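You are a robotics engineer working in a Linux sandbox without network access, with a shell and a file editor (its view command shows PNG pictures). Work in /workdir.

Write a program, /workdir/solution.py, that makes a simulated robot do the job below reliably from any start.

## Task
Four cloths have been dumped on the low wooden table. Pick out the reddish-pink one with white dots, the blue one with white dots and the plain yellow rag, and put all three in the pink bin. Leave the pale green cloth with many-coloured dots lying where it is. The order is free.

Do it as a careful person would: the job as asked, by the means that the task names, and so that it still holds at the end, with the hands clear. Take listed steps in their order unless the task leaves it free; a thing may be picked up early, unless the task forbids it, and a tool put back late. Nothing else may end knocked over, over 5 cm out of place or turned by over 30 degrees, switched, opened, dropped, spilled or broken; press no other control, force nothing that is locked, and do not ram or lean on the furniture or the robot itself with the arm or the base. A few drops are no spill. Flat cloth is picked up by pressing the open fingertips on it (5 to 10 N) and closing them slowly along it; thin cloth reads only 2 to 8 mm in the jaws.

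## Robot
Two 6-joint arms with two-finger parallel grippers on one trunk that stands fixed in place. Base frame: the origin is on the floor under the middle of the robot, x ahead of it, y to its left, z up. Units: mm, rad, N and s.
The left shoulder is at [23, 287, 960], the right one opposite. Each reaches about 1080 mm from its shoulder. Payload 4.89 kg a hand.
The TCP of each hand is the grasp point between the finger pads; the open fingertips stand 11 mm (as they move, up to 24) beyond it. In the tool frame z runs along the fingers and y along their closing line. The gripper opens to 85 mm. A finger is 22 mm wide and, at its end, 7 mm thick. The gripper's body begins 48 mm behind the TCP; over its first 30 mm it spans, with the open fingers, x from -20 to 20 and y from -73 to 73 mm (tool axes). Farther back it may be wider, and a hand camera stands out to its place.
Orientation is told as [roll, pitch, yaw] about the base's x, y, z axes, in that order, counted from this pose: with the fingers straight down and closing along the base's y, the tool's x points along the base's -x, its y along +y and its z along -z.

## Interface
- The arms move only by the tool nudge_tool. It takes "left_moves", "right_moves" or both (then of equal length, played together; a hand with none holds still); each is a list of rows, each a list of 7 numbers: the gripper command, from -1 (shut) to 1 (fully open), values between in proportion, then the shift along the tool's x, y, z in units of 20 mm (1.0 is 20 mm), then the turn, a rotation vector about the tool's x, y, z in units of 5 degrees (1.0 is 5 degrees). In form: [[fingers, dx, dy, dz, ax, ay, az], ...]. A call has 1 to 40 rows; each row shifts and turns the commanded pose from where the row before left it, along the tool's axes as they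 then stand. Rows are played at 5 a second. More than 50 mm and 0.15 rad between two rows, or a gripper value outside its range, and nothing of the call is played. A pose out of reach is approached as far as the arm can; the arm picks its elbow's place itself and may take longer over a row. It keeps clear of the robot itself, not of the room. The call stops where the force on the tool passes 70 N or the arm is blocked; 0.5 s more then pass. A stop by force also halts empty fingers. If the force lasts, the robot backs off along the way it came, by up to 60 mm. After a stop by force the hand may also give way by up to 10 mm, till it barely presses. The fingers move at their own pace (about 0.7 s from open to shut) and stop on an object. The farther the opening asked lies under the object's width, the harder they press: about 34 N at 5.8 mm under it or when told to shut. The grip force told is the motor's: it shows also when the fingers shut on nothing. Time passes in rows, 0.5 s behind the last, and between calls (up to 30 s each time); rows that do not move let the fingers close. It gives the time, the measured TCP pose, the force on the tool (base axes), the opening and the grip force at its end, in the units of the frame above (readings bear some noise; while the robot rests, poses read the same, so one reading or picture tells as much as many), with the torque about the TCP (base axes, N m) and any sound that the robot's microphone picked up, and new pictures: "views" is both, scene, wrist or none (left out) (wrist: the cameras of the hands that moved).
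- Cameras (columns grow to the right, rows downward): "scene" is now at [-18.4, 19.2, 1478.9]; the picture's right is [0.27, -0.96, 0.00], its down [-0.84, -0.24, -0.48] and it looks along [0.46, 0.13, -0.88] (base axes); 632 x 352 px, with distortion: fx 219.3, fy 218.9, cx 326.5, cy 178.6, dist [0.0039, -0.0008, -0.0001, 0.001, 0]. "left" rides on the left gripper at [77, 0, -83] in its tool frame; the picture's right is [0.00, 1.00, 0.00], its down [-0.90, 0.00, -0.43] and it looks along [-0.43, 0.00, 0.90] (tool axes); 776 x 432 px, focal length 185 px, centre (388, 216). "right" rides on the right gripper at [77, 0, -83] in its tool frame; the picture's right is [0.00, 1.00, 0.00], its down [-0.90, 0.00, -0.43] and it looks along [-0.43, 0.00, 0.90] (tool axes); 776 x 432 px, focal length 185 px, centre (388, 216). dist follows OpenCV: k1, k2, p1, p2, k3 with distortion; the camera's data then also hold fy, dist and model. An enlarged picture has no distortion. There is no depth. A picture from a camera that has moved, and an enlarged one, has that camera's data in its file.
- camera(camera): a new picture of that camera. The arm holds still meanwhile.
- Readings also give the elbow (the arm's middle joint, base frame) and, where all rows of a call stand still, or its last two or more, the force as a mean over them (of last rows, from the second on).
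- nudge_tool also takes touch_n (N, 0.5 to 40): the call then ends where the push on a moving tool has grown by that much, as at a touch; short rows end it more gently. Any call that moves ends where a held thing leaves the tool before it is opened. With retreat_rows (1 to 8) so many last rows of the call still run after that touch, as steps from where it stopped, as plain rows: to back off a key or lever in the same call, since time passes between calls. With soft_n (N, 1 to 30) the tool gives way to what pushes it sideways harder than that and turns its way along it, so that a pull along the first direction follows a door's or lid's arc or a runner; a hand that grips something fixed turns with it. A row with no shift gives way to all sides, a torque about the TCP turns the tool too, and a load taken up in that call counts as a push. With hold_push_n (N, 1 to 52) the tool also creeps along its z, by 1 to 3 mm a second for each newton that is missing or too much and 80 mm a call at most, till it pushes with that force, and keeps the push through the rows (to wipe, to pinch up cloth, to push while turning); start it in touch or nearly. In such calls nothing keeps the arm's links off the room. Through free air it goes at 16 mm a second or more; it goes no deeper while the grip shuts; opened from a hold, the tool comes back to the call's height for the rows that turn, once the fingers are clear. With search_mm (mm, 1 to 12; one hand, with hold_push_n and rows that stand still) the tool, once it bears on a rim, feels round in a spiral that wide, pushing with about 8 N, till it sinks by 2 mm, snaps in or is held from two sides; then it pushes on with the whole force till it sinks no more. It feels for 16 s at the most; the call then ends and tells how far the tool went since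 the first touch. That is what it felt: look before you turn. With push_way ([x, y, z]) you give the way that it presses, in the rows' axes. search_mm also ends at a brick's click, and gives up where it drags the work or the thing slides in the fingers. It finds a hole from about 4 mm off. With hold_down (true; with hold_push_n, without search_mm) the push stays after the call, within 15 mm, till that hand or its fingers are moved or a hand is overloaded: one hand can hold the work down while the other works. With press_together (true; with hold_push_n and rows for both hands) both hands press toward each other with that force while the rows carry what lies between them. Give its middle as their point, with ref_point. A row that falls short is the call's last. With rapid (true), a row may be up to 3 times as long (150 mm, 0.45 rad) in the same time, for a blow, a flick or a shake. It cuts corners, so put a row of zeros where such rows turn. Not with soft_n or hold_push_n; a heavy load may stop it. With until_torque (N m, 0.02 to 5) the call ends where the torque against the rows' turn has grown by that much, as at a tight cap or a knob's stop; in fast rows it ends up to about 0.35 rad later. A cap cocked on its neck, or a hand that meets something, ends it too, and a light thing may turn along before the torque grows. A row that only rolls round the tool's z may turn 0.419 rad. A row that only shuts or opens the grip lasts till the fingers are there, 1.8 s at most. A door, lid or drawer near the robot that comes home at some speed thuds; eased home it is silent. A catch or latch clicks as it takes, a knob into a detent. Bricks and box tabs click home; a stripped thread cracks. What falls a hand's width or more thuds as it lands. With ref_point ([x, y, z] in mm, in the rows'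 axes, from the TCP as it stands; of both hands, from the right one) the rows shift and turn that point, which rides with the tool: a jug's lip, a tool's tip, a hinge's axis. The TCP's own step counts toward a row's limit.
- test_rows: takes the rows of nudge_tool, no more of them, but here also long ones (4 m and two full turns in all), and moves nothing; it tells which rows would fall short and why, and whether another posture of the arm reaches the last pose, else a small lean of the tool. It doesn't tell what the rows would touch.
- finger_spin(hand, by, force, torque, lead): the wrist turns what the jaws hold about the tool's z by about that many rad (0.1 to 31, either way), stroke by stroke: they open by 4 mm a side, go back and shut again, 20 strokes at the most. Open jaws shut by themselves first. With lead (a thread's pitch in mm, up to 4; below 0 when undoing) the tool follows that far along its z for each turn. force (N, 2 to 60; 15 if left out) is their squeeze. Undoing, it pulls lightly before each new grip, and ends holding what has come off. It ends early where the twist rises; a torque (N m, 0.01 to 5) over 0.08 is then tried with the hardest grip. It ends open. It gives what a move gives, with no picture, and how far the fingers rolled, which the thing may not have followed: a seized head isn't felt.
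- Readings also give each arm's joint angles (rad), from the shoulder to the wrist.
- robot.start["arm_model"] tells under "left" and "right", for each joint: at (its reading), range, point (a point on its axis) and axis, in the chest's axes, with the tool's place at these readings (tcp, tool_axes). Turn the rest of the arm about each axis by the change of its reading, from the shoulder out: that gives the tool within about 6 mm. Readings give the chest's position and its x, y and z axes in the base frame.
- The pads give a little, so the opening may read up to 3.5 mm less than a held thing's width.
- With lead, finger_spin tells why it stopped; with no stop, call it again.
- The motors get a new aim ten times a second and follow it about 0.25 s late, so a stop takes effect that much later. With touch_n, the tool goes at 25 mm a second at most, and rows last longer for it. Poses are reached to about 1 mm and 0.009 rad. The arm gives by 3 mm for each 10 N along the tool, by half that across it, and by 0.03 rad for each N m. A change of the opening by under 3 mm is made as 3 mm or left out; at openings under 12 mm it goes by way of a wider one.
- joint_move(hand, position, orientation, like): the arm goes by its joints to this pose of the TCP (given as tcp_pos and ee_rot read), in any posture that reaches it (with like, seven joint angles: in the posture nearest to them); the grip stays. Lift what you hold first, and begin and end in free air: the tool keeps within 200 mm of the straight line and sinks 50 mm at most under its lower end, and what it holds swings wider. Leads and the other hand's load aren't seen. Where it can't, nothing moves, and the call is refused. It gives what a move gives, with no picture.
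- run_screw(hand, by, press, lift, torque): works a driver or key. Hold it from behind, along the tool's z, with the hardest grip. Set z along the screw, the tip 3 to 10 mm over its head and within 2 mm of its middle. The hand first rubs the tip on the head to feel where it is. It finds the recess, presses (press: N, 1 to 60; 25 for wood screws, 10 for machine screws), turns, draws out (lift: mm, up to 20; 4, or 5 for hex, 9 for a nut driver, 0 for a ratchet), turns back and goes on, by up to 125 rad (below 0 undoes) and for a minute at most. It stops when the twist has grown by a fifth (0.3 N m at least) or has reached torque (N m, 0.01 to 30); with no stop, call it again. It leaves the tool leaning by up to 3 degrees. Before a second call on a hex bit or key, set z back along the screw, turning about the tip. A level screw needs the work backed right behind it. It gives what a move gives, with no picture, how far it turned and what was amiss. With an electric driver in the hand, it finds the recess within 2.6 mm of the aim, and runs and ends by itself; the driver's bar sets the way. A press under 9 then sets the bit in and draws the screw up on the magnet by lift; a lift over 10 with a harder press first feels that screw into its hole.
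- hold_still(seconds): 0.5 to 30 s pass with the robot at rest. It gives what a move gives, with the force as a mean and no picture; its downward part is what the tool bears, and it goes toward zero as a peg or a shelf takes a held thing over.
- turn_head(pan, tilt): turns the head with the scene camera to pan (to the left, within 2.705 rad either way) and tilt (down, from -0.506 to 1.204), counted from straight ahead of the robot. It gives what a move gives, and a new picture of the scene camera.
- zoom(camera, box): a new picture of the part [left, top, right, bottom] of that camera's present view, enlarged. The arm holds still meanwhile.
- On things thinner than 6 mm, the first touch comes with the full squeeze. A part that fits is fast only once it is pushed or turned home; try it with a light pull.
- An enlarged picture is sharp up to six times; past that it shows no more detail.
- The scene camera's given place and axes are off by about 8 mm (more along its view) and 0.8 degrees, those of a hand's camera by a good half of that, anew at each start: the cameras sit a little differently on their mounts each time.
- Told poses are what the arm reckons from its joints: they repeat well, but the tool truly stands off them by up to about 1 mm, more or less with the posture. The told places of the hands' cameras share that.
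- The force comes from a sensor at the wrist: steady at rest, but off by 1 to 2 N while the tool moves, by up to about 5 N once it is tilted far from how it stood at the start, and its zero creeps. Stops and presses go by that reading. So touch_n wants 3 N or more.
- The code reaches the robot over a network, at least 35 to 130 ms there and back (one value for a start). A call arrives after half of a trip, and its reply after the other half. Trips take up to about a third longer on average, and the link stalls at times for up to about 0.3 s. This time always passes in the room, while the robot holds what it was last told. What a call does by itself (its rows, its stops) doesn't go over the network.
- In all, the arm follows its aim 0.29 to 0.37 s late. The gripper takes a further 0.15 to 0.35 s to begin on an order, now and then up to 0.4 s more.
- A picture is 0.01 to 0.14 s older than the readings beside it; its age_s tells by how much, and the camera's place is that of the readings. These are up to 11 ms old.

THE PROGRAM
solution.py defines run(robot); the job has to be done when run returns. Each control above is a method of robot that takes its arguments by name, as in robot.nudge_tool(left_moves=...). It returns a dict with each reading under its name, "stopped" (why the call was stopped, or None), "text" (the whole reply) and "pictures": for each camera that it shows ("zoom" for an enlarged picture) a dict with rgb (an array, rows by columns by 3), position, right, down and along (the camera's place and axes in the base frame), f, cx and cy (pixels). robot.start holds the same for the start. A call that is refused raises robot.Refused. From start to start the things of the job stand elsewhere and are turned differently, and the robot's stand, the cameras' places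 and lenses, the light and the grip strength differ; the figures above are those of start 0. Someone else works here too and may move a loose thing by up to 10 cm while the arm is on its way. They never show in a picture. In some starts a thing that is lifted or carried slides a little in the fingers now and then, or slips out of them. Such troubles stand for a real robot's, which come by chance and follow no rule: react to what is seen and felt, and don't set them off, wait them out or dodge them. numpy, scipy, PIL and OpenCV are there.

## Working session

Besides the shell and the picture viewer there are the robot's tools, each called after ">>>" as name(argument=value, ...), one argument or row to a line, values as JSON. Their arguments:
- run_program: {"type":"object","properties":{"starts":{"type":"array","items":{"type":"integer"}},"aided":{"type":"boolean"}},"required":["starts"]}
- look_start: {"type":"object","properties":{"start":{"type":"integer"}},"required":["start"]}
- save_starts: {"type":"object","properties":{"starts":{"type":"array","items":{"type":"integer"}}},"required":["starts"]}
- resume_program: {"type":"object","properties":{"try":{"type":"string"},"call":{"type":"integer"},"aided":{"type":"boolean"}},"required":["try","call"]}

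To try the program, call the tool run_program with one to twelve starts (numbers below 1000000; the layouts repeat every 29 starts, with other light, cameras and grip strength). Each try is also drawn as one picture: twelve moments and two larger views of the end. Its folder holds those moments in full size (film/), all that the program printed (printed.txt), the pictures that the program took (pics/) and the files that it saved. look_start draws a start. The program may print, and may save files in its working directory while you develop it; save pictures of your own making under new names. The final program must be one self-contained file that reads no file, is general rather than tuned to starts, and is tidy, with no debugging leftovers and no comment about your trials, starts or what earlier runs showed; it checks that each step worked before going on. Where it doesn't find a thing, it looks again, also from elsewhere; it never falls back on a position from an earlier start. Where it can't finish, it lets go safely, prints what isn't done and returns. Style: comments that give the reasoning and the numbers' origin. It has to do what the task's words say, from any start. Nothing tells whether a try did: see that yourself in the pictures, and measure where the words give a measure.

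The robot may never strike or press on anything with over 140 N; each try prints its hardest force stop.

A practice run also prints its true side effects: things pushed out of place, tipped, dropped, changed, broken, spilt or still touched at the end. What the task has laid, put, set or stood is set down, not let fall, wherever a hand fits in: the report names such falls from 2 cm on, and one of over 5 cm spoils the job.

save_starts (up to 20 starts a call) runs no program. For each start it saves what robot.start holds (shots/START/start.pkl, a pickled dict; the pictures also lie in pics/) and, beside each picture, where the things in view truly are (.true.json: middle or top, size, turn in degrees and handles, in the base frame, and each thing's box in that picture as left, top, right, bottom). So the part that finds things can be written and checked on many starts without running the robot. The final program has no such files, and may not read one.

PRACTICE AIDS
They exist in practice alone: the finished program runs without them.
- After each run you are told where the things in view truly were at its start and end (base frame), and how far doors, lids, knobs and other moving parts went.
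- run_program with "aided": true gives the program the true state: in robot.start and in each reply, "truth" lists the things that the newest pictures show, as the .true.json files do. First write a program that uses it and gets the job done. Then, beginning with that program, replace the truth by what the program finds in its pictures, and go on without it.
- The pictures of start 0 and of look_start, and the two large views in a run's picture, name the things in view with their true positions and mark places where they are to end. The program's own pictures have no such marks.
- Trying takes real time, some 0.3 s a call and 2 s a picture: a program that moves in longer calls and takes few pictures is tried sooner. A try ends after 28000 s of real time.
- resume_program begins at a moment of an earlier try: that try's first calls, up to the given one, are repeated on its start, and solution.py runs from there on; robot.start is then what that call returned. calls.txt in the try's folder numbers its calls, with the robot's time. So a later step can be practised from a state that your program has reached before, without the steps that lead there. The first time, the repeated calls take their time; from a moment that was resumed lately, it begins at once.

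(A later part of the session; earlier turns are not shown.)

View /workdir/v/a.jpg

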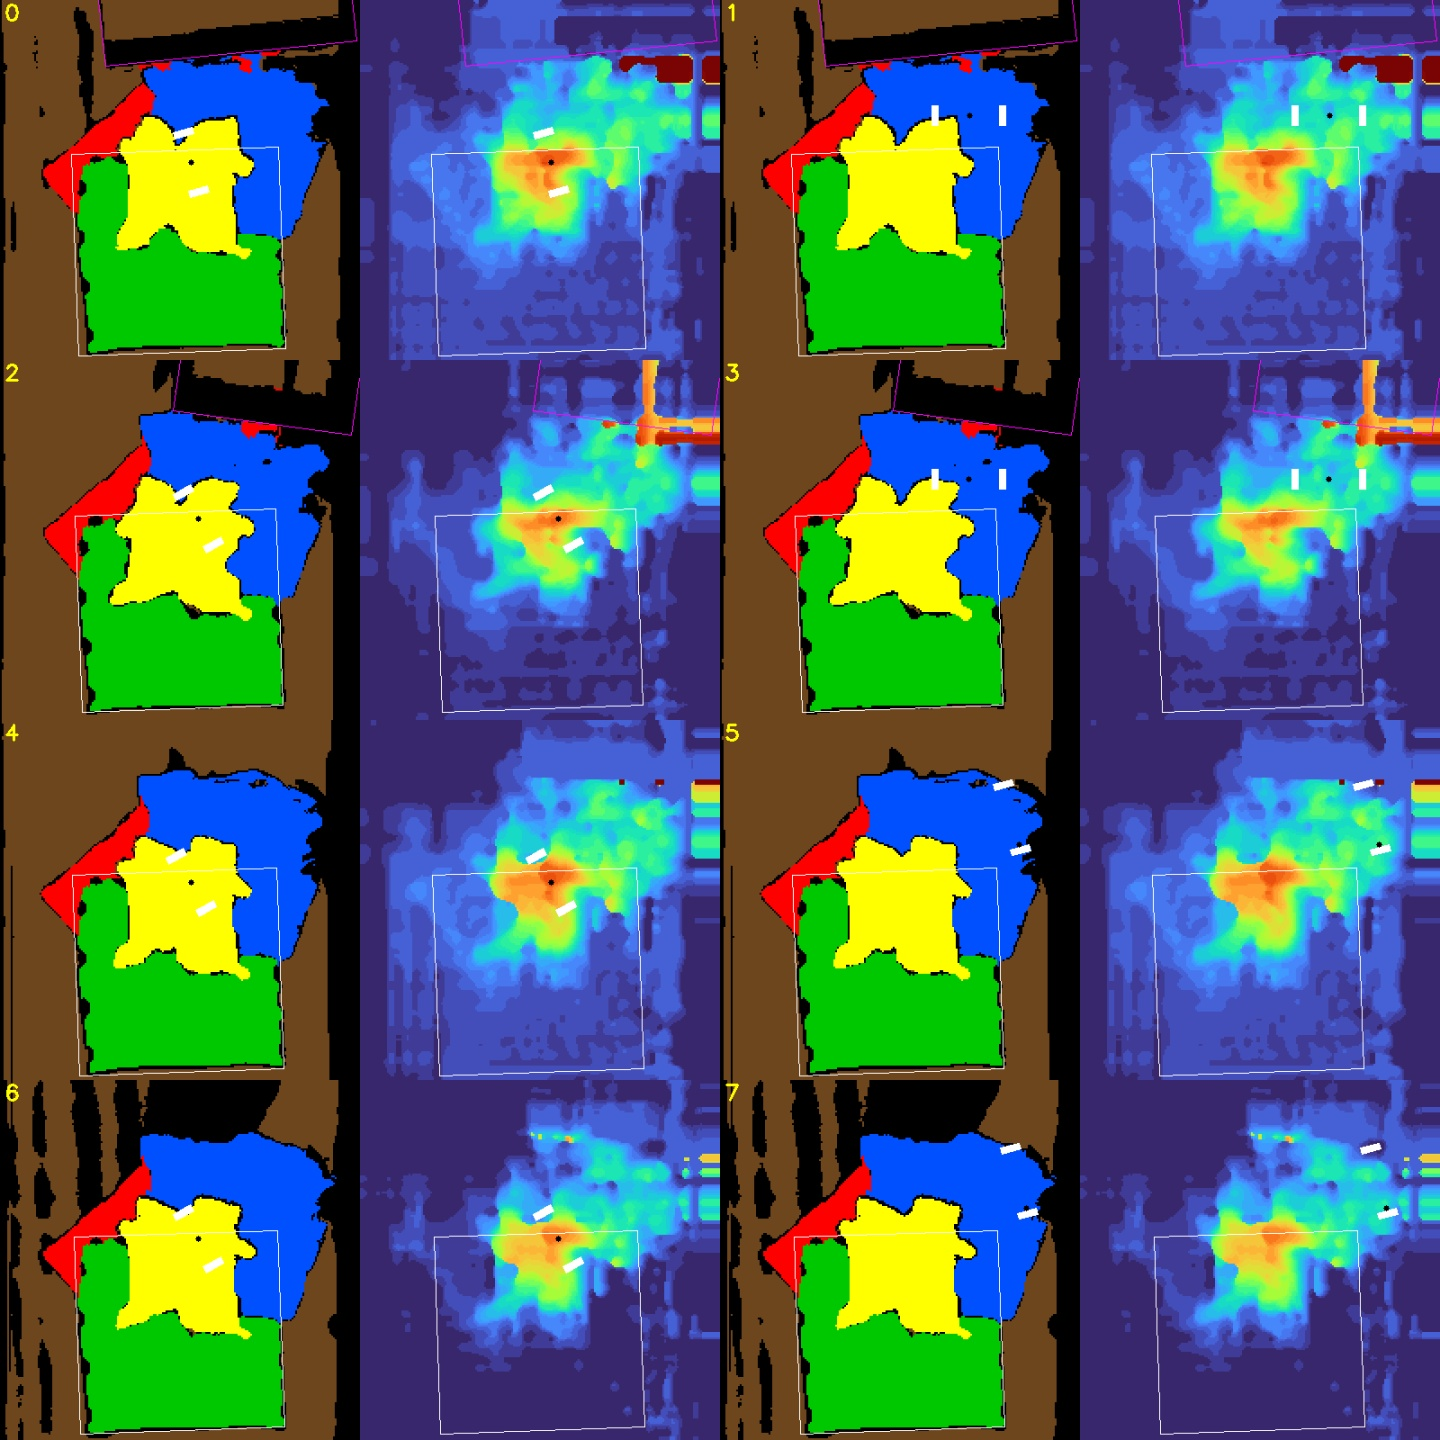

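```bash
cd /workdir && ls && wc -l src/*.py && cat src/a_head.py src/b_see.py
```

```text
col.py
dev.py
lib0.py
pics
pics.py
runs
sheet.py
shots
solution.py
src
start0
t1.py
t2.py
t3.py
tmp
v
   19 src/a_head.py
  396 src/b_see.py
  171 src/c_plan.py
  387 src/d_do.py
   36 src/e_debug.py
 1009 total
"""Put the yellow, the blue and the reddish-pink cloth in the pink bin; leave the green one.

The left hand does the work and looks with its own camera; the right hand stands aside and
watches the bin and the hanging cloth. The cloths are taken from the top of the heap down,
each by a pinch that cannot catch the green one. After every try the table is looked at
afresh, so a missed, slipped or badly laid cloth is simply taken again from where it lies.
Units: mm, rad, N; base frame. Heights called "h" are counted from the table top.
"""
import cv2
import numpy as np
from scipy import ndimage, optimize
from scipy.spatial.transform import Rotation

TARGETS = ("yellow", "blue", "red")       # top of the heap first
BIN_HALF = np.array([100.0, 140.0])       # the bin is 200 x 280 mm outside ...
BIN_HEIGHT = 100.0                        # ... and 100 mm high
CELL = 2.0                                # mm per map cell, about one pixel from 300 mm up
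PATCH = 700.0                             # mm2; a dot of the patterns has under 400


# ---------------------------------------------------------------- pictures and maps

def turn2(angle):
    c, s = np.cos(angle), np.sin(angle)
    return np.array([[c, -s], [s, c]])


def morph(mask, operation, mm):
    """Morphology on a map with a disc of that diameter."""
    size = 2 * int(mm / CELL / 2) + 1
    disc = cv2.getStructuringElement(cv2.MORPH_ELLIPSE, (size, size))
    return cv2.morphologyEx(mask.astype(np.uint8), operation, disc) > 0


def patches(mask, least=PATCH, most=np.inf):
    """The connected parts of a map whose area lies in that range."""
    _, labels, stats, _ = cv2.connectedComponentsWithStats(mask.astype(np.uint8), connectivity=4)
    area = stats[:, cv2.CC_STAT_AREA] * CELL ** 2
    keep = (area >= least) & (area <= most)
    keep[0] = False
    return keep[labels]


def largest(mask):
    labels, count = ndimage.label(mask)
    return labels == 1 + np.argmax(np.bincount(labels.ravel())[1:]) if count else mask


def colours(rgb):
    """Masks by hue and saturation, which hardly depend on the light. The limits lie midway
    between the hues of bin and red cloth (330-355), wood (16-32), rag (43-60) and blue
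    cloth (205-215). The pale green is told from tinted white by its excess of green."""
    rgb = cv2.GaussianBlur(rgb.astype(np.float32), (0, 0), 0.7)
    hue, sat, value = cv2.split(cv2.cvtColor(rgb / 255, cv2.COLOR_RGB2HSV))
    lit = value > 0.2
    excess = 1 - (rgb[..., 0] + rgb[..., 2]) / (2 * rgb[..., 1] + 1)
    green = lit & (hue > 70) & (hue < 185) & (sat < 0.35) & (excess > 0.07)
    return {"dark": ~lit,
            "green": green,
            "wood": lit & (hue > 11) & (hue < 37) & (sat > 0.42),
            "yellow": lit & (hue >= 38) & (hue < 66) & (sat > 0.35),
            "blue": lit & (hue > 195) & (hue < 230) & (sat > 0.28),
            "pink": lit & (((hue > 320) | (hue < 3)) & (sat > 0.24)
                           | (hue > 285) & (hue <= 335) & (sat > 0.1) & (value > 0.8)),
            "white": (value > 0.4) & (sat < 0.2) & ~green}


class Grid:
    """A horizontal raster about a point: columns run along x, rows along y."""

    def __init__(self, centre, half):
        half = np.broadcast_to(half, 2)
        self.origin = np.asarray(centre[:2], float) - half
        self.size = tuple(int(n) for n in 2 * half / CELL)
        cols, rows = np.meshgrid(np.arange(self.size[0]), np.arange(self.size[1]))
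        self.xy = self.origin + CELL * np.dstack([cols, rows])

    def at(self, z):
        """The cells as points in space, on one level or each at its own."""
        return np.dstack([self.xy, np.broadcast_to(z, self.xy.shape[:2])])

    def sample(self, image, xy):
        """The map's values at these points; outside it, those at its border."""
        cells = np.clip(np.rint((xy - self.origin) / CELL), 0, np.array(self.size) - 1).astype(int)
        return image[cells[..., 1], cells[..., 0]]

    def hull(self, xy):
        mask = np.zeros(self.size[::-1], np.uint8)
        cells = np.rint((np.asarray(xy) - self.origin) / CELL).astype(np.int32)
        return cv2.fillConvexPoly(mask, cv2.convexHull(cells), 1) > 0


class View:
    """One picture of a hand camera, cut off above that hand's own fingertips."""

    TIP_SLOPE = 0.17    # the open tips show at 0.22 f under the centre; the mount varies a little

    def __init__(self, picture, mount=np.zeros(6)):
        f, cx, cy = picture["f"], picture["cx"], picture["cy"]
        self.lens = np.array([[f, 0, cx], [0, f, cy], [0, 0, 1]])
        self.told = (np.asarray(picture["position"], float),
                     np.array([picture[name] for name in ("right", "down", "along")], float))
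        self.rgb = np.ascontiguousarray(picture["rgb"][:max(int(cy + self.TIP_SLOPE * f), 16)])
        self.colours = colours(self.rgb)
        self.correct(mount)

    def correct(self, mount):
        """Apply the mount's error: a shift and a rotation vector in the camera's own axes."""
        position, axes = self.told
        self.position = position + mount[:3] @ axes
        self.matrix = self.lens @ Rotation.from_rotvec(mount[3:]).as_matrix() @ axes

    def project(self, points):
        image = (np.asarray(points, float) - self.position) @ self.matrix.T
        return np.where(image[..., 2:] > 10, image[..., :2] / np.maximum(image[..., 2:], 10), -1e4)

    def rays(self, pixels):
        pixels = np.asarray(pixels, float)
        rays = np.concatenate([pixels, np.ones_like(pixels[..., :1])], -1) @ np.linalg.inv(self.matrix).T
        return rays / np.linalg.norm(rays, axis=-1, keepdims=True)

    def on_level(self, pixels, z):
        """Where the rays of these pixels meet the level z."""
        rays = self.rays(pixels)
        return self.position[:2] + rays[..., :2] * (z - self.position[2]) / np.minimum(rays[..., 2:], -0.01)

    def cast(self, xy, from_z, to_z):
        """Where points on one level seem to lie on another."""
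        scale = (self.position[2] - to_z) / (self.position[2] - from_z)
        return self.position[:2] + (xy - self.position[:2]) * scale

    def read(self, image, points):
        """The image at a 2-d array of points in space; NaN where the picture doesn't reach."""
        return cv2.remap(image.astype(np.float32), self.project(points).astype(np.float32), None,
                         cv2.INTER_LINEAR, borderValue=(np.nan,) * 4)

    def detail(self):
        """Log colour less its wide-scale brightness: what is left is the same in every view,
        whatever the exposure and the arm's shadow."""
        log = np.log(cv2.GaussianBlur(self.rgb.astype(np.float32), (0, 0), 0.8) + 8)
        return log - cv2.GaussianBlur(log.mean(2), (0, 0), 8)[..., None]


def wood_pixels(view):
    """The table top's bare wood, less thin things of that colour such as its legs."""
    wood = cv2.morphologyEx(view.colours["wood"].astype(np.uint8), cv2.MORPH_OPEN, np.ones((7, 7)))
    return np.argwhere(largest(wood > 0))[:, ::-1]


def table_height(first, second):
    """The level at which the wood grain of two views coincides, or None."""
    pixels = wood_pixels(first)
    if len(pixels) < 3000:
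        return None
    pixels = pixels[::len(pixels) // 3000, None]
    grain, other = first.detail()[pixels[..., 1], pixels[..., 0]], second.detail()

    def mismatch(z):
        points = np.dstack([first.on_level(pixels, z), np.full(pixels.shape[:2], z)])
        error = np.abs(second.read(other, points) - grain).sum(2)
        known = np.isfinite(error)
        return np.minimum(error[known], 0.3).mean() if known.sum() > 500 else np.inf

    levels = np.arange(250.0, 651.0, 4.0)    # the range of low tables
    errors = np.array([mismatch(z) for z in levels])
    return levels[errors.argmin()] if errors.min() < 0.9 * np.median(errors) else None


def calibrate(views, grid, table, flat):
    """The mount's error and the table's height, or None. The dots of the cloth that lies flat
    (the map `flat`) are followed through views with the wrist turned and tilted differently;
    with the right mount, the rays to each dot meet."""
    half, span = 10, 14    # cells: a 40 mm template holds a few dots; 28 mm covers the errors
    maps = [np.nan_to_num(view.read(view.detail(), grid.at(table))) for view in views]
    inner = morph(flat, cv2.MORPH_ERODE, 20)
    inner[:half + span] = inner[-half - span:] = inner[:, :half + span] = inner[:, -half - span:] = False
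    tracks = []
    for row, col in np.argwhere(inner[::7, ::7]) * 7:
        template = maps[0][row - half:row + half + 1, col - half:col + half + 1]
        track = []
        for view, other in zip(views, maps):
            window = other[row - half - span:row + half + span + 1, col - half - span:col + half + span + 1]
            match = cv2.matchTemplate(window, template, cv2.TM_CCOEFF_NORMED)
            _, best, _, (u, v) = cv2.minMaxLoc(match[1:-1, 1:-1])
            if best < 0.8:
                break
            peak = [(a - c) / min(2 * (a - 2 * b + c), -1e-6)    # vertex of the parabola
                    for a, b, c in (match[v + 1, u:u + 3], match[v:v + 3, u + 1])]
            shift = np.array([u, v]) + 1 - span + np.clip(peak, -1, 1)
            track.append(view.project([*(grid.xy[row, col] + CELL * shift), table]))
        else:
            tracks.append(track)
    if len(tracks) < 12:
        return None
    tracks = np.swapaxes(tracks, 0, 1)

    def meet(mount):
        for view in views:
            view.correct(mount)
        rays = np.array([view.rays(pixels) for view, pixels in zip(views, tracks)])
        across = np.eye(3) - rays[..., :, None] * rays[..., None, :]
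        eyes = np.array([view.position for view in views])[:, None, :, None]
        points = np.linalg.solve(across.sum(0), (across @ eyes).sum(0))
        return points[..., 0], (across @ (points - eyes)).ravel()

    # The mount is off by some 4.5 mm and 0.008 rad. The arm's own error of about 0.3 mm is
    # the same for all dots of a view, so together they weigh only as much as one.
    spread = np.repeat([4.5, 0.008], 3)
    weight = 1 / (0.3 * np.sqrt(tracks.shape[1]))
    fit = optimize.least_squares(
        lambda x: np.append(weight * np.tanh(meet(x * spread)[1] / 3) * 3, x), np.zeros(6))
    points, misses = meet(fit.x * spread)
    if np.median(np.abs(misses)) > 1.0:
        return None
    # The cloth's lower parts lie on the table itself, 1.5 mm thick.
    return fit.x * spread, np.percentile(points[:, 2], 30) - 1.5


class Bin:
    """The bin as an open box standing on the table."""

    def __init__(self, centre, yaw, table):
        self.centre, self.yaw, self.table = np.asarray(centre, float), yaw, table
        self.rim = table + BIN_HEIGHT

    def corners(self, grown=0.0):
        square = np.array([[1, 1], [-1, 1], [-1, -1], [1, -1]])
        return self.centre + (square * (BIN_HALF + grown)) @ turn2(self.yaw).T

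    def outside(self, xy):
        """Distance from the walls, negative within them."""
        over = np.abs((xy - self.centre) @ turn2(self.yaw)) - BIN_HALF
        return np.linalg.norm(np.maximum(over, 0), axis=-1) + np.minimum(over.max(-1), 0)

    def outline(self, view):
        box = [[*corner, z] for corner in self.corners() for z in (self.table, self.rim)]
        return cv2.convexHull(np.rint(view.project(box) * 4).astype(np.int32))    # quarter pixels

    def hides(self, view, grid, z):
        """The cells of the level z that the walls hide from this view."""
        hidden = np.zeros(grid.size[::-1], bool)
        if z < self.rim:
            foot = self.corners()
            top = view.cast(foot, self.rim, z)
            for i in range(4):
                hidden |= grid.hull([foot[i - 1], foot[i], top[i], top[i - 1]])
        return hidden


def find_bin(views, table, near=None):
    """The box whose outline takes in most pink and least else, or None. Cloths in or over
    the bin count neither way. With `near`, the search spans the 10 cm that it may be moved."""
    evidence, pink = [], []
    for view in views:
        c = view.colours
        either = c["yellow"] | c["blue"] | c["white"] | c["dark"]
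        evidence.append(np.where(c["pink"], 1, np.where(either, 0, -1)).astype(np.float32))
        pink.append(largest(c["pink"]))

    def covered(pose, images):
        total = 0.0
        for view, image in zip(views, images):
            mask = np.zeros(image.shape, np.uint8)
            cv2.fillConvexPoly(mask, Bin(pose[:2], pose[2], table).outline(view), 1, shift=2)
            total += cv2.mean(image, mask)[0] * cv2.countNonZero(mask)
        return total

    def climb(pose):
        pose = np.array(pose, float)
        best = covered(pose, evidence)
        moves = [m for m in np.indices((3, 3, 3)).reshape(3, -1).T - 1 if 0 < np.abs(m).sum() < 3]
        for step in (24, 8, 3, 1):
            better = True
            while better:
                better = False
                for move in moves:
                    trial = pose + move * [step, step, step / BIN_HALF[1]]
                    score = covered(trial, evidence)
                    if score > best:
                        pose, best, better = trial, score, True
        return best, pose

    seeds = [[*near.centre, near.yaw]] if near else []
    view, blob = max(zip(views, pink), key=lambda pair: pair[1].sum())
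    if blob.sum() > 300:
        middle = view.on_level(np.argwhere(blob).mean(0)[::-1], table + BIN_HEIGHT / 2)
        seeds += [[*middle, yaw] for yaw in np.arange(4) * np.pi / 4]
    if not seeds:
        return None
    score, pose = max((climb(seed) for seed in seeds), key=lambda result: result[0])
    # A true fit holds next to nothing but pink, and enough of it to fix the pose.
    if score < 800 or score < 0.8 * covered(pose, [np.abs(e) for e in evidence]):
        return None
    return Bin(pose[:2], pose[2], table)


class Flat:
    """A view laid on the table's level and sorted into the four cloths and bare surfaces."""

    def __init__(self, view, grid, table, top, box):
        self.view, self.grid, self.table = view, grid, table
        rgb = view.read(view.rgb, grid.at(table))
        self.seen = np.isfinite(rgb[..., 0])
        self.bin = np.zeros_like(top)
        if box:
            self.bin = grid.hull(np.vstack([box.corners(4), view.cast(box.corners(4), box.rim, table)]))
        near_bin = morph(self.bin, cv2.MORPH_DILATE, 12)
        c = {name: mask & (top | near_bin) for name, mask in colours(np.nan_to_num(rgb)).items()}

        # The red cloth has the bin's colour, so where the bin shows, only the pink round white
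        # dots counts. The dots are about 20 mm wide; opening drops the thin bright rim.
        dots = patches(morph(c["white"], cv2.MORPH_OPEN, 10), 60, PATCH)
        dots &= ndimage.uniform_filter(c["pink"].astype(np.float32), int(40 / CELL)) > 0.45
        red = c["pink"] & (~near_bin | morph(dots, cv2.MORPH_DILATE, 44))

        def cloth(ground, dotted):
            body = patches(morph(ground, cv2.MORPH_OPEN, 4), 0.6 * PATCH)
            if dotted:
                body |= c["white"] & morph(body, cv2.MORPH_DILATE, 20)
            return patches(morph(body, cv2.MORPH_CLOSE, 10))

        self.masks = {"yellow": cloth(c["yellow"], False), "blue": cloth(c["blue"], True),
                      "red": cloth(red, True)}
        others = np.any(list(self.masks.values()), 0)
        green = morph(morph(c["green"], cv2.MORPH_OPEN, 6), cv2.MORPH_CLOSE, 26)    # over its dots
        self.masks["green"] = largest(patches(green, 4 * PATCH)) & ~others
        self.masks["bare"] = (c["wood"] | c["pink"] & near_bin) & ~others & ~self.masks["green"]

    def behind(self, image, xy, z):
        """What the map `image` holds where this view sees these points."""
        return self.grid.sample(image, self.view.cast(xy, z, self.table))


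def green_corners(flats):
    """The green cloth with its covered part, or None: of the rectangles round what shows
    of it, the one that takes in least bare table."""
    grid = flats[0].grid
    green = grid.xy[np.any([flat.masks["green"] for flat in flats], 0)]
    if not len(green):
        return None
    bare = np.any([flat.masks["bare"] & ~flat.bin for flat in flats], 0)

    def rectangle(angle):
        local = green @ turn2(angle)
        (x0, y0), (x1, y1) = local.min(0) - CELL, local.max(0) + CELL
        return np.array([[x0, y0], [x1, y0], [x1, y1], [x0, y1]]) @ turn2(angle).T

    def waste(corners):
        inside = grid.hull(corners)
        return (inside & bare).sum() + 0.1 * inside.sum()

    return min((rectangle(angle) for angle in np.radians(np.arange(0, 90, 2))), key=waste)


class Relief:
    """Heights and kinds of the cells round a point, by sweeping a level through the views:
    a cell lies where they agree on its look, and not where one of them sees through it."""

    def __init__(self, flats, centre, box):
        self.grid = grid = Grid(centre, 200)
        self.table = table = box.table
        levels = np.arange(-3.0, BIN_HEIGHT + 30, 3.0)
        details = [flat.view.detail() for flat in flats]
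        bares = [morph(flat.masks["bare"], cv2.MORPH_ERODE, 6) for flat in flats]
        cost = np.empty((len(levels),) + grid.size[::-1], np.float32)
        visible = np.empty((len(flats),) + cost.shape, bool)
        for k, h in enumerate(levels):
            looks = [flat.view.read(detail, grid.at(table + h)) for flat, detail in zip(flats, details)]
            total, pairs, empty = 0.0, 0, False
            for i, flat in enumerate(flats):
                visible[i, k] = np.isfinite(looks[i][..., 0]) & ~box.hides(flat.view, grid, table + h)
                if h > 6:
                    empty = empty | visible[i, k] & flat.behind(bares[i], grid.xy, table + h)
                for j in range(i):
                    both = visible[i, k] & visible[j, k]
                    # 0.12 in log colour is a plain mismatch; more says nothing further.
                    total = total + np.where(both, np.minimum(np.abs(looks[i] - looks[j]).mean(2), 0.12), 0)
                    pairs = pairs + both
            error = np.where(pairs > 0, total / np.maximum(pairs, 1), 0.1) + 0.15 * empty
            cost[k] = cv2.blur(error.astype(np.float32), (3, 3))
        index = ndimage.median_filter(self.smoothed(cost).argmin(0), 5)
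        self.height = levels[index]

        sees = np.take_along_axis(visible, index[None, None], 1)[:, 0]
        z = table + self.height[..., None]
        self.masks = {}
        for name in flats[0].masks:
            votes = (sees & np.array([flat.behind(flat.masks[name], grid.xy, z) for flat in flats])).sum(0)
            self.masks[name] = 2 * votes > sees.sum(0)

    @staticmethod
    def smoothed(cost):
        """Semi-global matching: neighbours vote along, as the plain rag has only its shading
        to match. A slope is cheap, a jump is dear."""
        votes = np.zeros_like(cost)
        for axis in (1, 2):
            for way in (1, -1):
                line, out = np.moveaxis(cost, axis, 0)[::way], np.moveaxis(votes, axis, 0)[::way]
                path = np.zeros_like(line[0])
                for here, sums in zip(line, out):
                    path = path - path.min(0)
                    slope = ndimage.minimum_filter1d(path, 3, axis=0) + 0.02
                    path = here + np.minimum(np.minimum(path, slope), 0.25)
                    sums += path
        return votes

    def agreement(self, flat, name):
        """How well a later view shows that cloth where it was (intersection over union)."""
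        z = self.table + self.height[..., None]
        was = self.masks[name]
        known = flat.behind(flat.seen & ~flat.bin, self.grid.xy, z)
        now = flat.behind(flat.masks[name], self.grid.xy, z)
        either = ((was | now) & known).sum()
        return (was & now & known).sum() / either if either * CELL ** 2 > PATCH else 1.0
```

```bash
cd /workdir && cat src/c_plan.py
```

```text
# ---------------------------------------------------------------- the hand and its poses

CAMERA = np.array([77.0, 0.0, -83.0])     # in the tool frame
OPEN = 85.0
RELEASE = 55.0                            # frees a bunch of cloth and stays narrow in the bin


def attitude(yaw=0.0, pitch=0.0, roll=0.0):
    """The tool's axes (as columns) for angles as the robot tells them."""
    return Rotation.from_euler("xyz", [roll, pitch, yaw]).as_matrix() @ np.diag([-1.0, 1.0, -1.0])


def tip(width):
    """How far the fingertips stand beyond the TCP: they swing on 57 mm links, 11 mm when open."""
    return np.sqrt(57.0 ** 2 - (width / 2 - 5) ** 2) - 32.0


def hand_points(width):
    """Points on boxes round the fingers, the gripper's body and the camera (tool frame)."""
    w = width / 2
    boxes = [(-11, 11, w + 7, tip(width), -15), (-15, 15, w + 20, -15, -35),
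             (-20, 20, max(w + 31, 60), -35, -78), (-40, 40, 73, -78, -130), (40, 110, 30, -68, -130)]
    points = []
    for x0, x1, y, z0, z1 in boxes:
        spans = [np.linspace(a, b, 2 + int(abs(b - a) / 20)) for a, b in ((x0, x1), (-y, y), (z0, z1))]
        box = np.stack(np.meshgrid(*spans), -1).reshape(-1, 3)
        points.append(box[np.isin(box[:, 0], (x0, x1)) | np.isin(box[:, 1], (-y, y))])
    return np.vstack(points)


def clearance(box, tcp, axes, width):
    """The gap between the hand and the bin's walls, for one TCP place or many. All of the
    hand that is below the rim has to be on the same side of the walls as the TCP."""
    points = tcp[..., None, :] + hand_points(width) @ axes.T
    gap = box.outside(points[..., :2]) * np.sign(box.outside(tcp[..., None, :2]))
    gap = np.where(gap < 0, gap, np.maximum(gap - 4 * (box.outside(points[..., :2]) < 0), 0))    # wall
    return np.maximum(gap, points[..., 2] - box.rim).min(-1)


class Reach:
    """The left arm's reach, from the robot's own model of it."""

    def __init__(self, start):
        model = start["arm_model"]["left"]
        point = np.array(model["point"]) + start["chest position"]
        axis = np.array(model["axis"])

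        def apart(a, b, normal):
            return np.linalg.norm(np.cross(point[b] - point[a], normal))

        tcp = np.array(model["tcp"]) + start["chest position"]
        self.base = point[0]
        self.offset = abs((point[5] - point[0]) @ axis[1])    # the wrist's offset to the side
        self.link = apart(5, 6, axis[6])                       # first wrist axis to last
        self.tool = abs((tcp - point[5]) @ axis[6])            # wrist's middle to TCP
        self.length = apart(1, 3, axis[1]) + apart(3, 4, axis[1]) - 18    # elbow stays bent

    def outward(self, xy):
        way = xy[..., :2] - self.base[:2]
        return way / np.linalg.norm(way, axis=-1, keepdims=True)

    def allows(self, tcp, axes):
        wrist = tcp - self.tool * axes[:, 2] - self.base
        lean = np.arctan2(self.outward(tcp) @ axes[:2, 2], -axes[2, 2])
        out = np.sqrt(np.maximum((wrist[..., :2] ** 2).sum(-1) - self.offset ** 2, 0))
        return np.hypot(out - self.link * np.cos(lean), wrist[..., 2] - self.link * np.sin(lean)) < self.length


class Pinch:
    """Where and how to pinch. `level` is the shut tips' height, None to press on what lies
    under the cloth; `drift` is how far the TCP goes along the tool's y while the jaws shut."""

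    def __init__(self, xy, yaw, width, level, drift):
        self.xy, self.yaw, self.width, self.level, self.drift = xy, yaw, width, level, drift


def plan_pinch(name, relief, green, box, back, reach, missed):
    """The best pinch on that cloth, or None; `missed` lists the places of failed ones.

    Pressing the tips down takes all that lies between them, so it is done only off the green
    cloth. Otherwise a fold is pinched in the air, above the green one's level."""
    grid, height, table = relief.grid, relief.height, relief.table
    cloth = largest(patches(relief.masks[name]))
    if not cloth.any():
        return None
    others = np.any([relief.masks[other] for other in TARGETS if other != name], 0)
    from_others = CELL * ndimage.distance_transform_edt(~patches(others)) if others.any() else height * 0 + 99
    from_green = np.full(height.shape, 200.0)
    if green is not None and grid.hull(green).any():
        from_green = CELL * ndimage.distance_transform_edt(~grid.hull(green))
    shows = height[morph(relief.masks["green"], cv2.MORPH_ERODE, 10)]
    above_green = (np.percentile(shows, 99) if len(shows) else 2) + 8 - 2 * min(len(missed), 3)
    top, middle = np.percentile(height[cloth], 95), grid.xy[cloth].mean(0)
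    places = grid.xy[::2, ::2][morph(cloth, cv2.MORPH_DILATE, 20)[::2, ::2]]
    places = places[::1 + len(places) // 1200]

    def rate(yaw, width, press):
        axes = attitude(yaw)
        # What the 22 mm wide fingers sweep; the first and last row are where they come down.
        local = np.stack(np.meshgrid(np.linspace(-11, 11, 4), np.linspace(-1, 1, 13) * (width / 2 + 4)), -1)
        swept = places[:, None, None] + local @ axes[:2, :2].T
        on, gaps = grid.sample(cloth, swept), grid.sample(from_green, swept).min(2)
        heights = np.where(on, grid.sample(height, swept), 0)
        off_middle = np.linalg.norm(places - middle, axis=1)
        drift = np.zeros(len(places))
        if press:
            # The finger nearer to the green cloth stays put, or it would drag the cloth it
            # stands on, and with it the green one that lies over or under it.
            toward = np.clip((gaps[:, 0] - gaps[:, -1]) / (0.6 * width), -1, 1)
            drift = toward * (width / 2 - 3)
            ends = on[:, [0, -1]].mean(2)
            still = np.where(toward > 0, ends[:, 1], ends[:, 0])
            cover = on.mean((1, 2))
            fit = (gaps.min(1) > 12) & (cover > 0.5) & ((np.abs(toward) < 0.3) | (still > 0.7))
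            score = (1.5 * np.minimum(gaps.min(1), 22) + 60 * np.minimum(cover, 0.85) + 8 * np.abs(toward)
                     + 0.5 * np.minimum(grid.sample(from_others, swept).min((1, 2)), 60))
            if top < 20:    # a flat, folded cloth comes with all its layers if taken over its edge
                score += 25 * (1 - ends.min(1)) - 0.05 * off_middle
            else:           # a crumpled one hangs shortest from its middle
                score -= 0.4 * off_middle
            level = np.zeros(len(places))
        else:
            ridge = heights[:, 4:9].mean((1, 2))
            floor = np.where(gaps.min(1) < 8, above_green, 8)
            level = np.maximum(ridge - 26 - 6 * min(len(missed), 3), floor)    # two thirds of a pad deep
            fit = (on[:, 4:9].mean((1, 2)) > 0.9) & (ridge - level > 2)
            score = ridge + np.minimum(ridge - level, 20) - 0.3 * heights[:, [0, -1]].mean((1, 2)) - 0.2 * off_middle
        for place in missed:
            score -= np.maximum(25 - np.linalg.norm(places - place, axis=1), 0)
        tcp = np.column_stack([places, table + level + tip(width if press else 0)])
        fit &= reach.allows(tcp, axes) & (places[:, 0] + np.max(hand_points(width) @ axes[0]) < back - 10)
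        if not fit.any():
            return -np.inf, None
        tcp, drift, level, score = tcp[fit], drift[fit], level[fit], score[fit]
        gap = np.minimum(clearance(box, tcp, axes, width),
                         clearance(box, tcp + drift[:, None] * axes[:, 1], axes, 0))
        score = np.where(gap > 10, score + 0.5 * np.minimum(gap, 25) - 2 * abs(yaw), -np.inf)
        best = score.argmax()
        return score[best], Pinch(tcp[best, :2], yaw, width, None if press else level[best], drift[best])

    # A tall cloth may lie on others, so its top is tried first; after a miss, the other way.
    press_first = (top < 50) == (len(missed) % 2 == 0)
    for press in (press_first, not press_first):
        for width in (68.0, 45.0) if press else (60.0, 40.0):
            score, pinch = max((rate(yaw, width, press) for yaw in np.radians(np.arange(-90, 91, 15))),
                               key=lambda rated: rated[0])
            if np.isfinite(score):
                return pinch
    return None


def plan_put(box, carry_z, level, reach):
    """TCP place and tool axes for laying a cloth in the bin's middle with the tips at `level`,
    or None. A pinched cloth fans out along the tool's x, so that goes along the bin's length.
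    For a far bin the tool leans outward, which brings the wrist back within reach."""
    outward = np.append(reach.outward(box.centre), 0)
    along = (box.yaw + np.pi) % np.pi - np.pi / 2
    yaws = [yaw for yaw in (along, along - np.copysign(np.pi, along), along - np.copysign(np.pi / 2, along)) if abs(yaw) < 1.9]
    for higher in (0, 12, 24):
        for nearer in (0, 15, 30):
            tips = np.append(box.centre, box.table + level + higher) - nearer * outward
            for lean in np.arange(0, 0.51, 0.1):
                for yaw in yaws:
                    axes = Rotation.from_rotvec(lean * np.cross(outward, [0, 0, 1])).as_matrix() @ attitude(yaw)
                    tcp = tips - tip(0) * axes[:, 2]
                    if (reach.allows(tcp, axes) and reach.allows(np.append(tcp[:2], carry_z), axes)
                            and clearance(box, tcp, axes, RELEASE) > 12):
                        return tcp, axes
    return None
```

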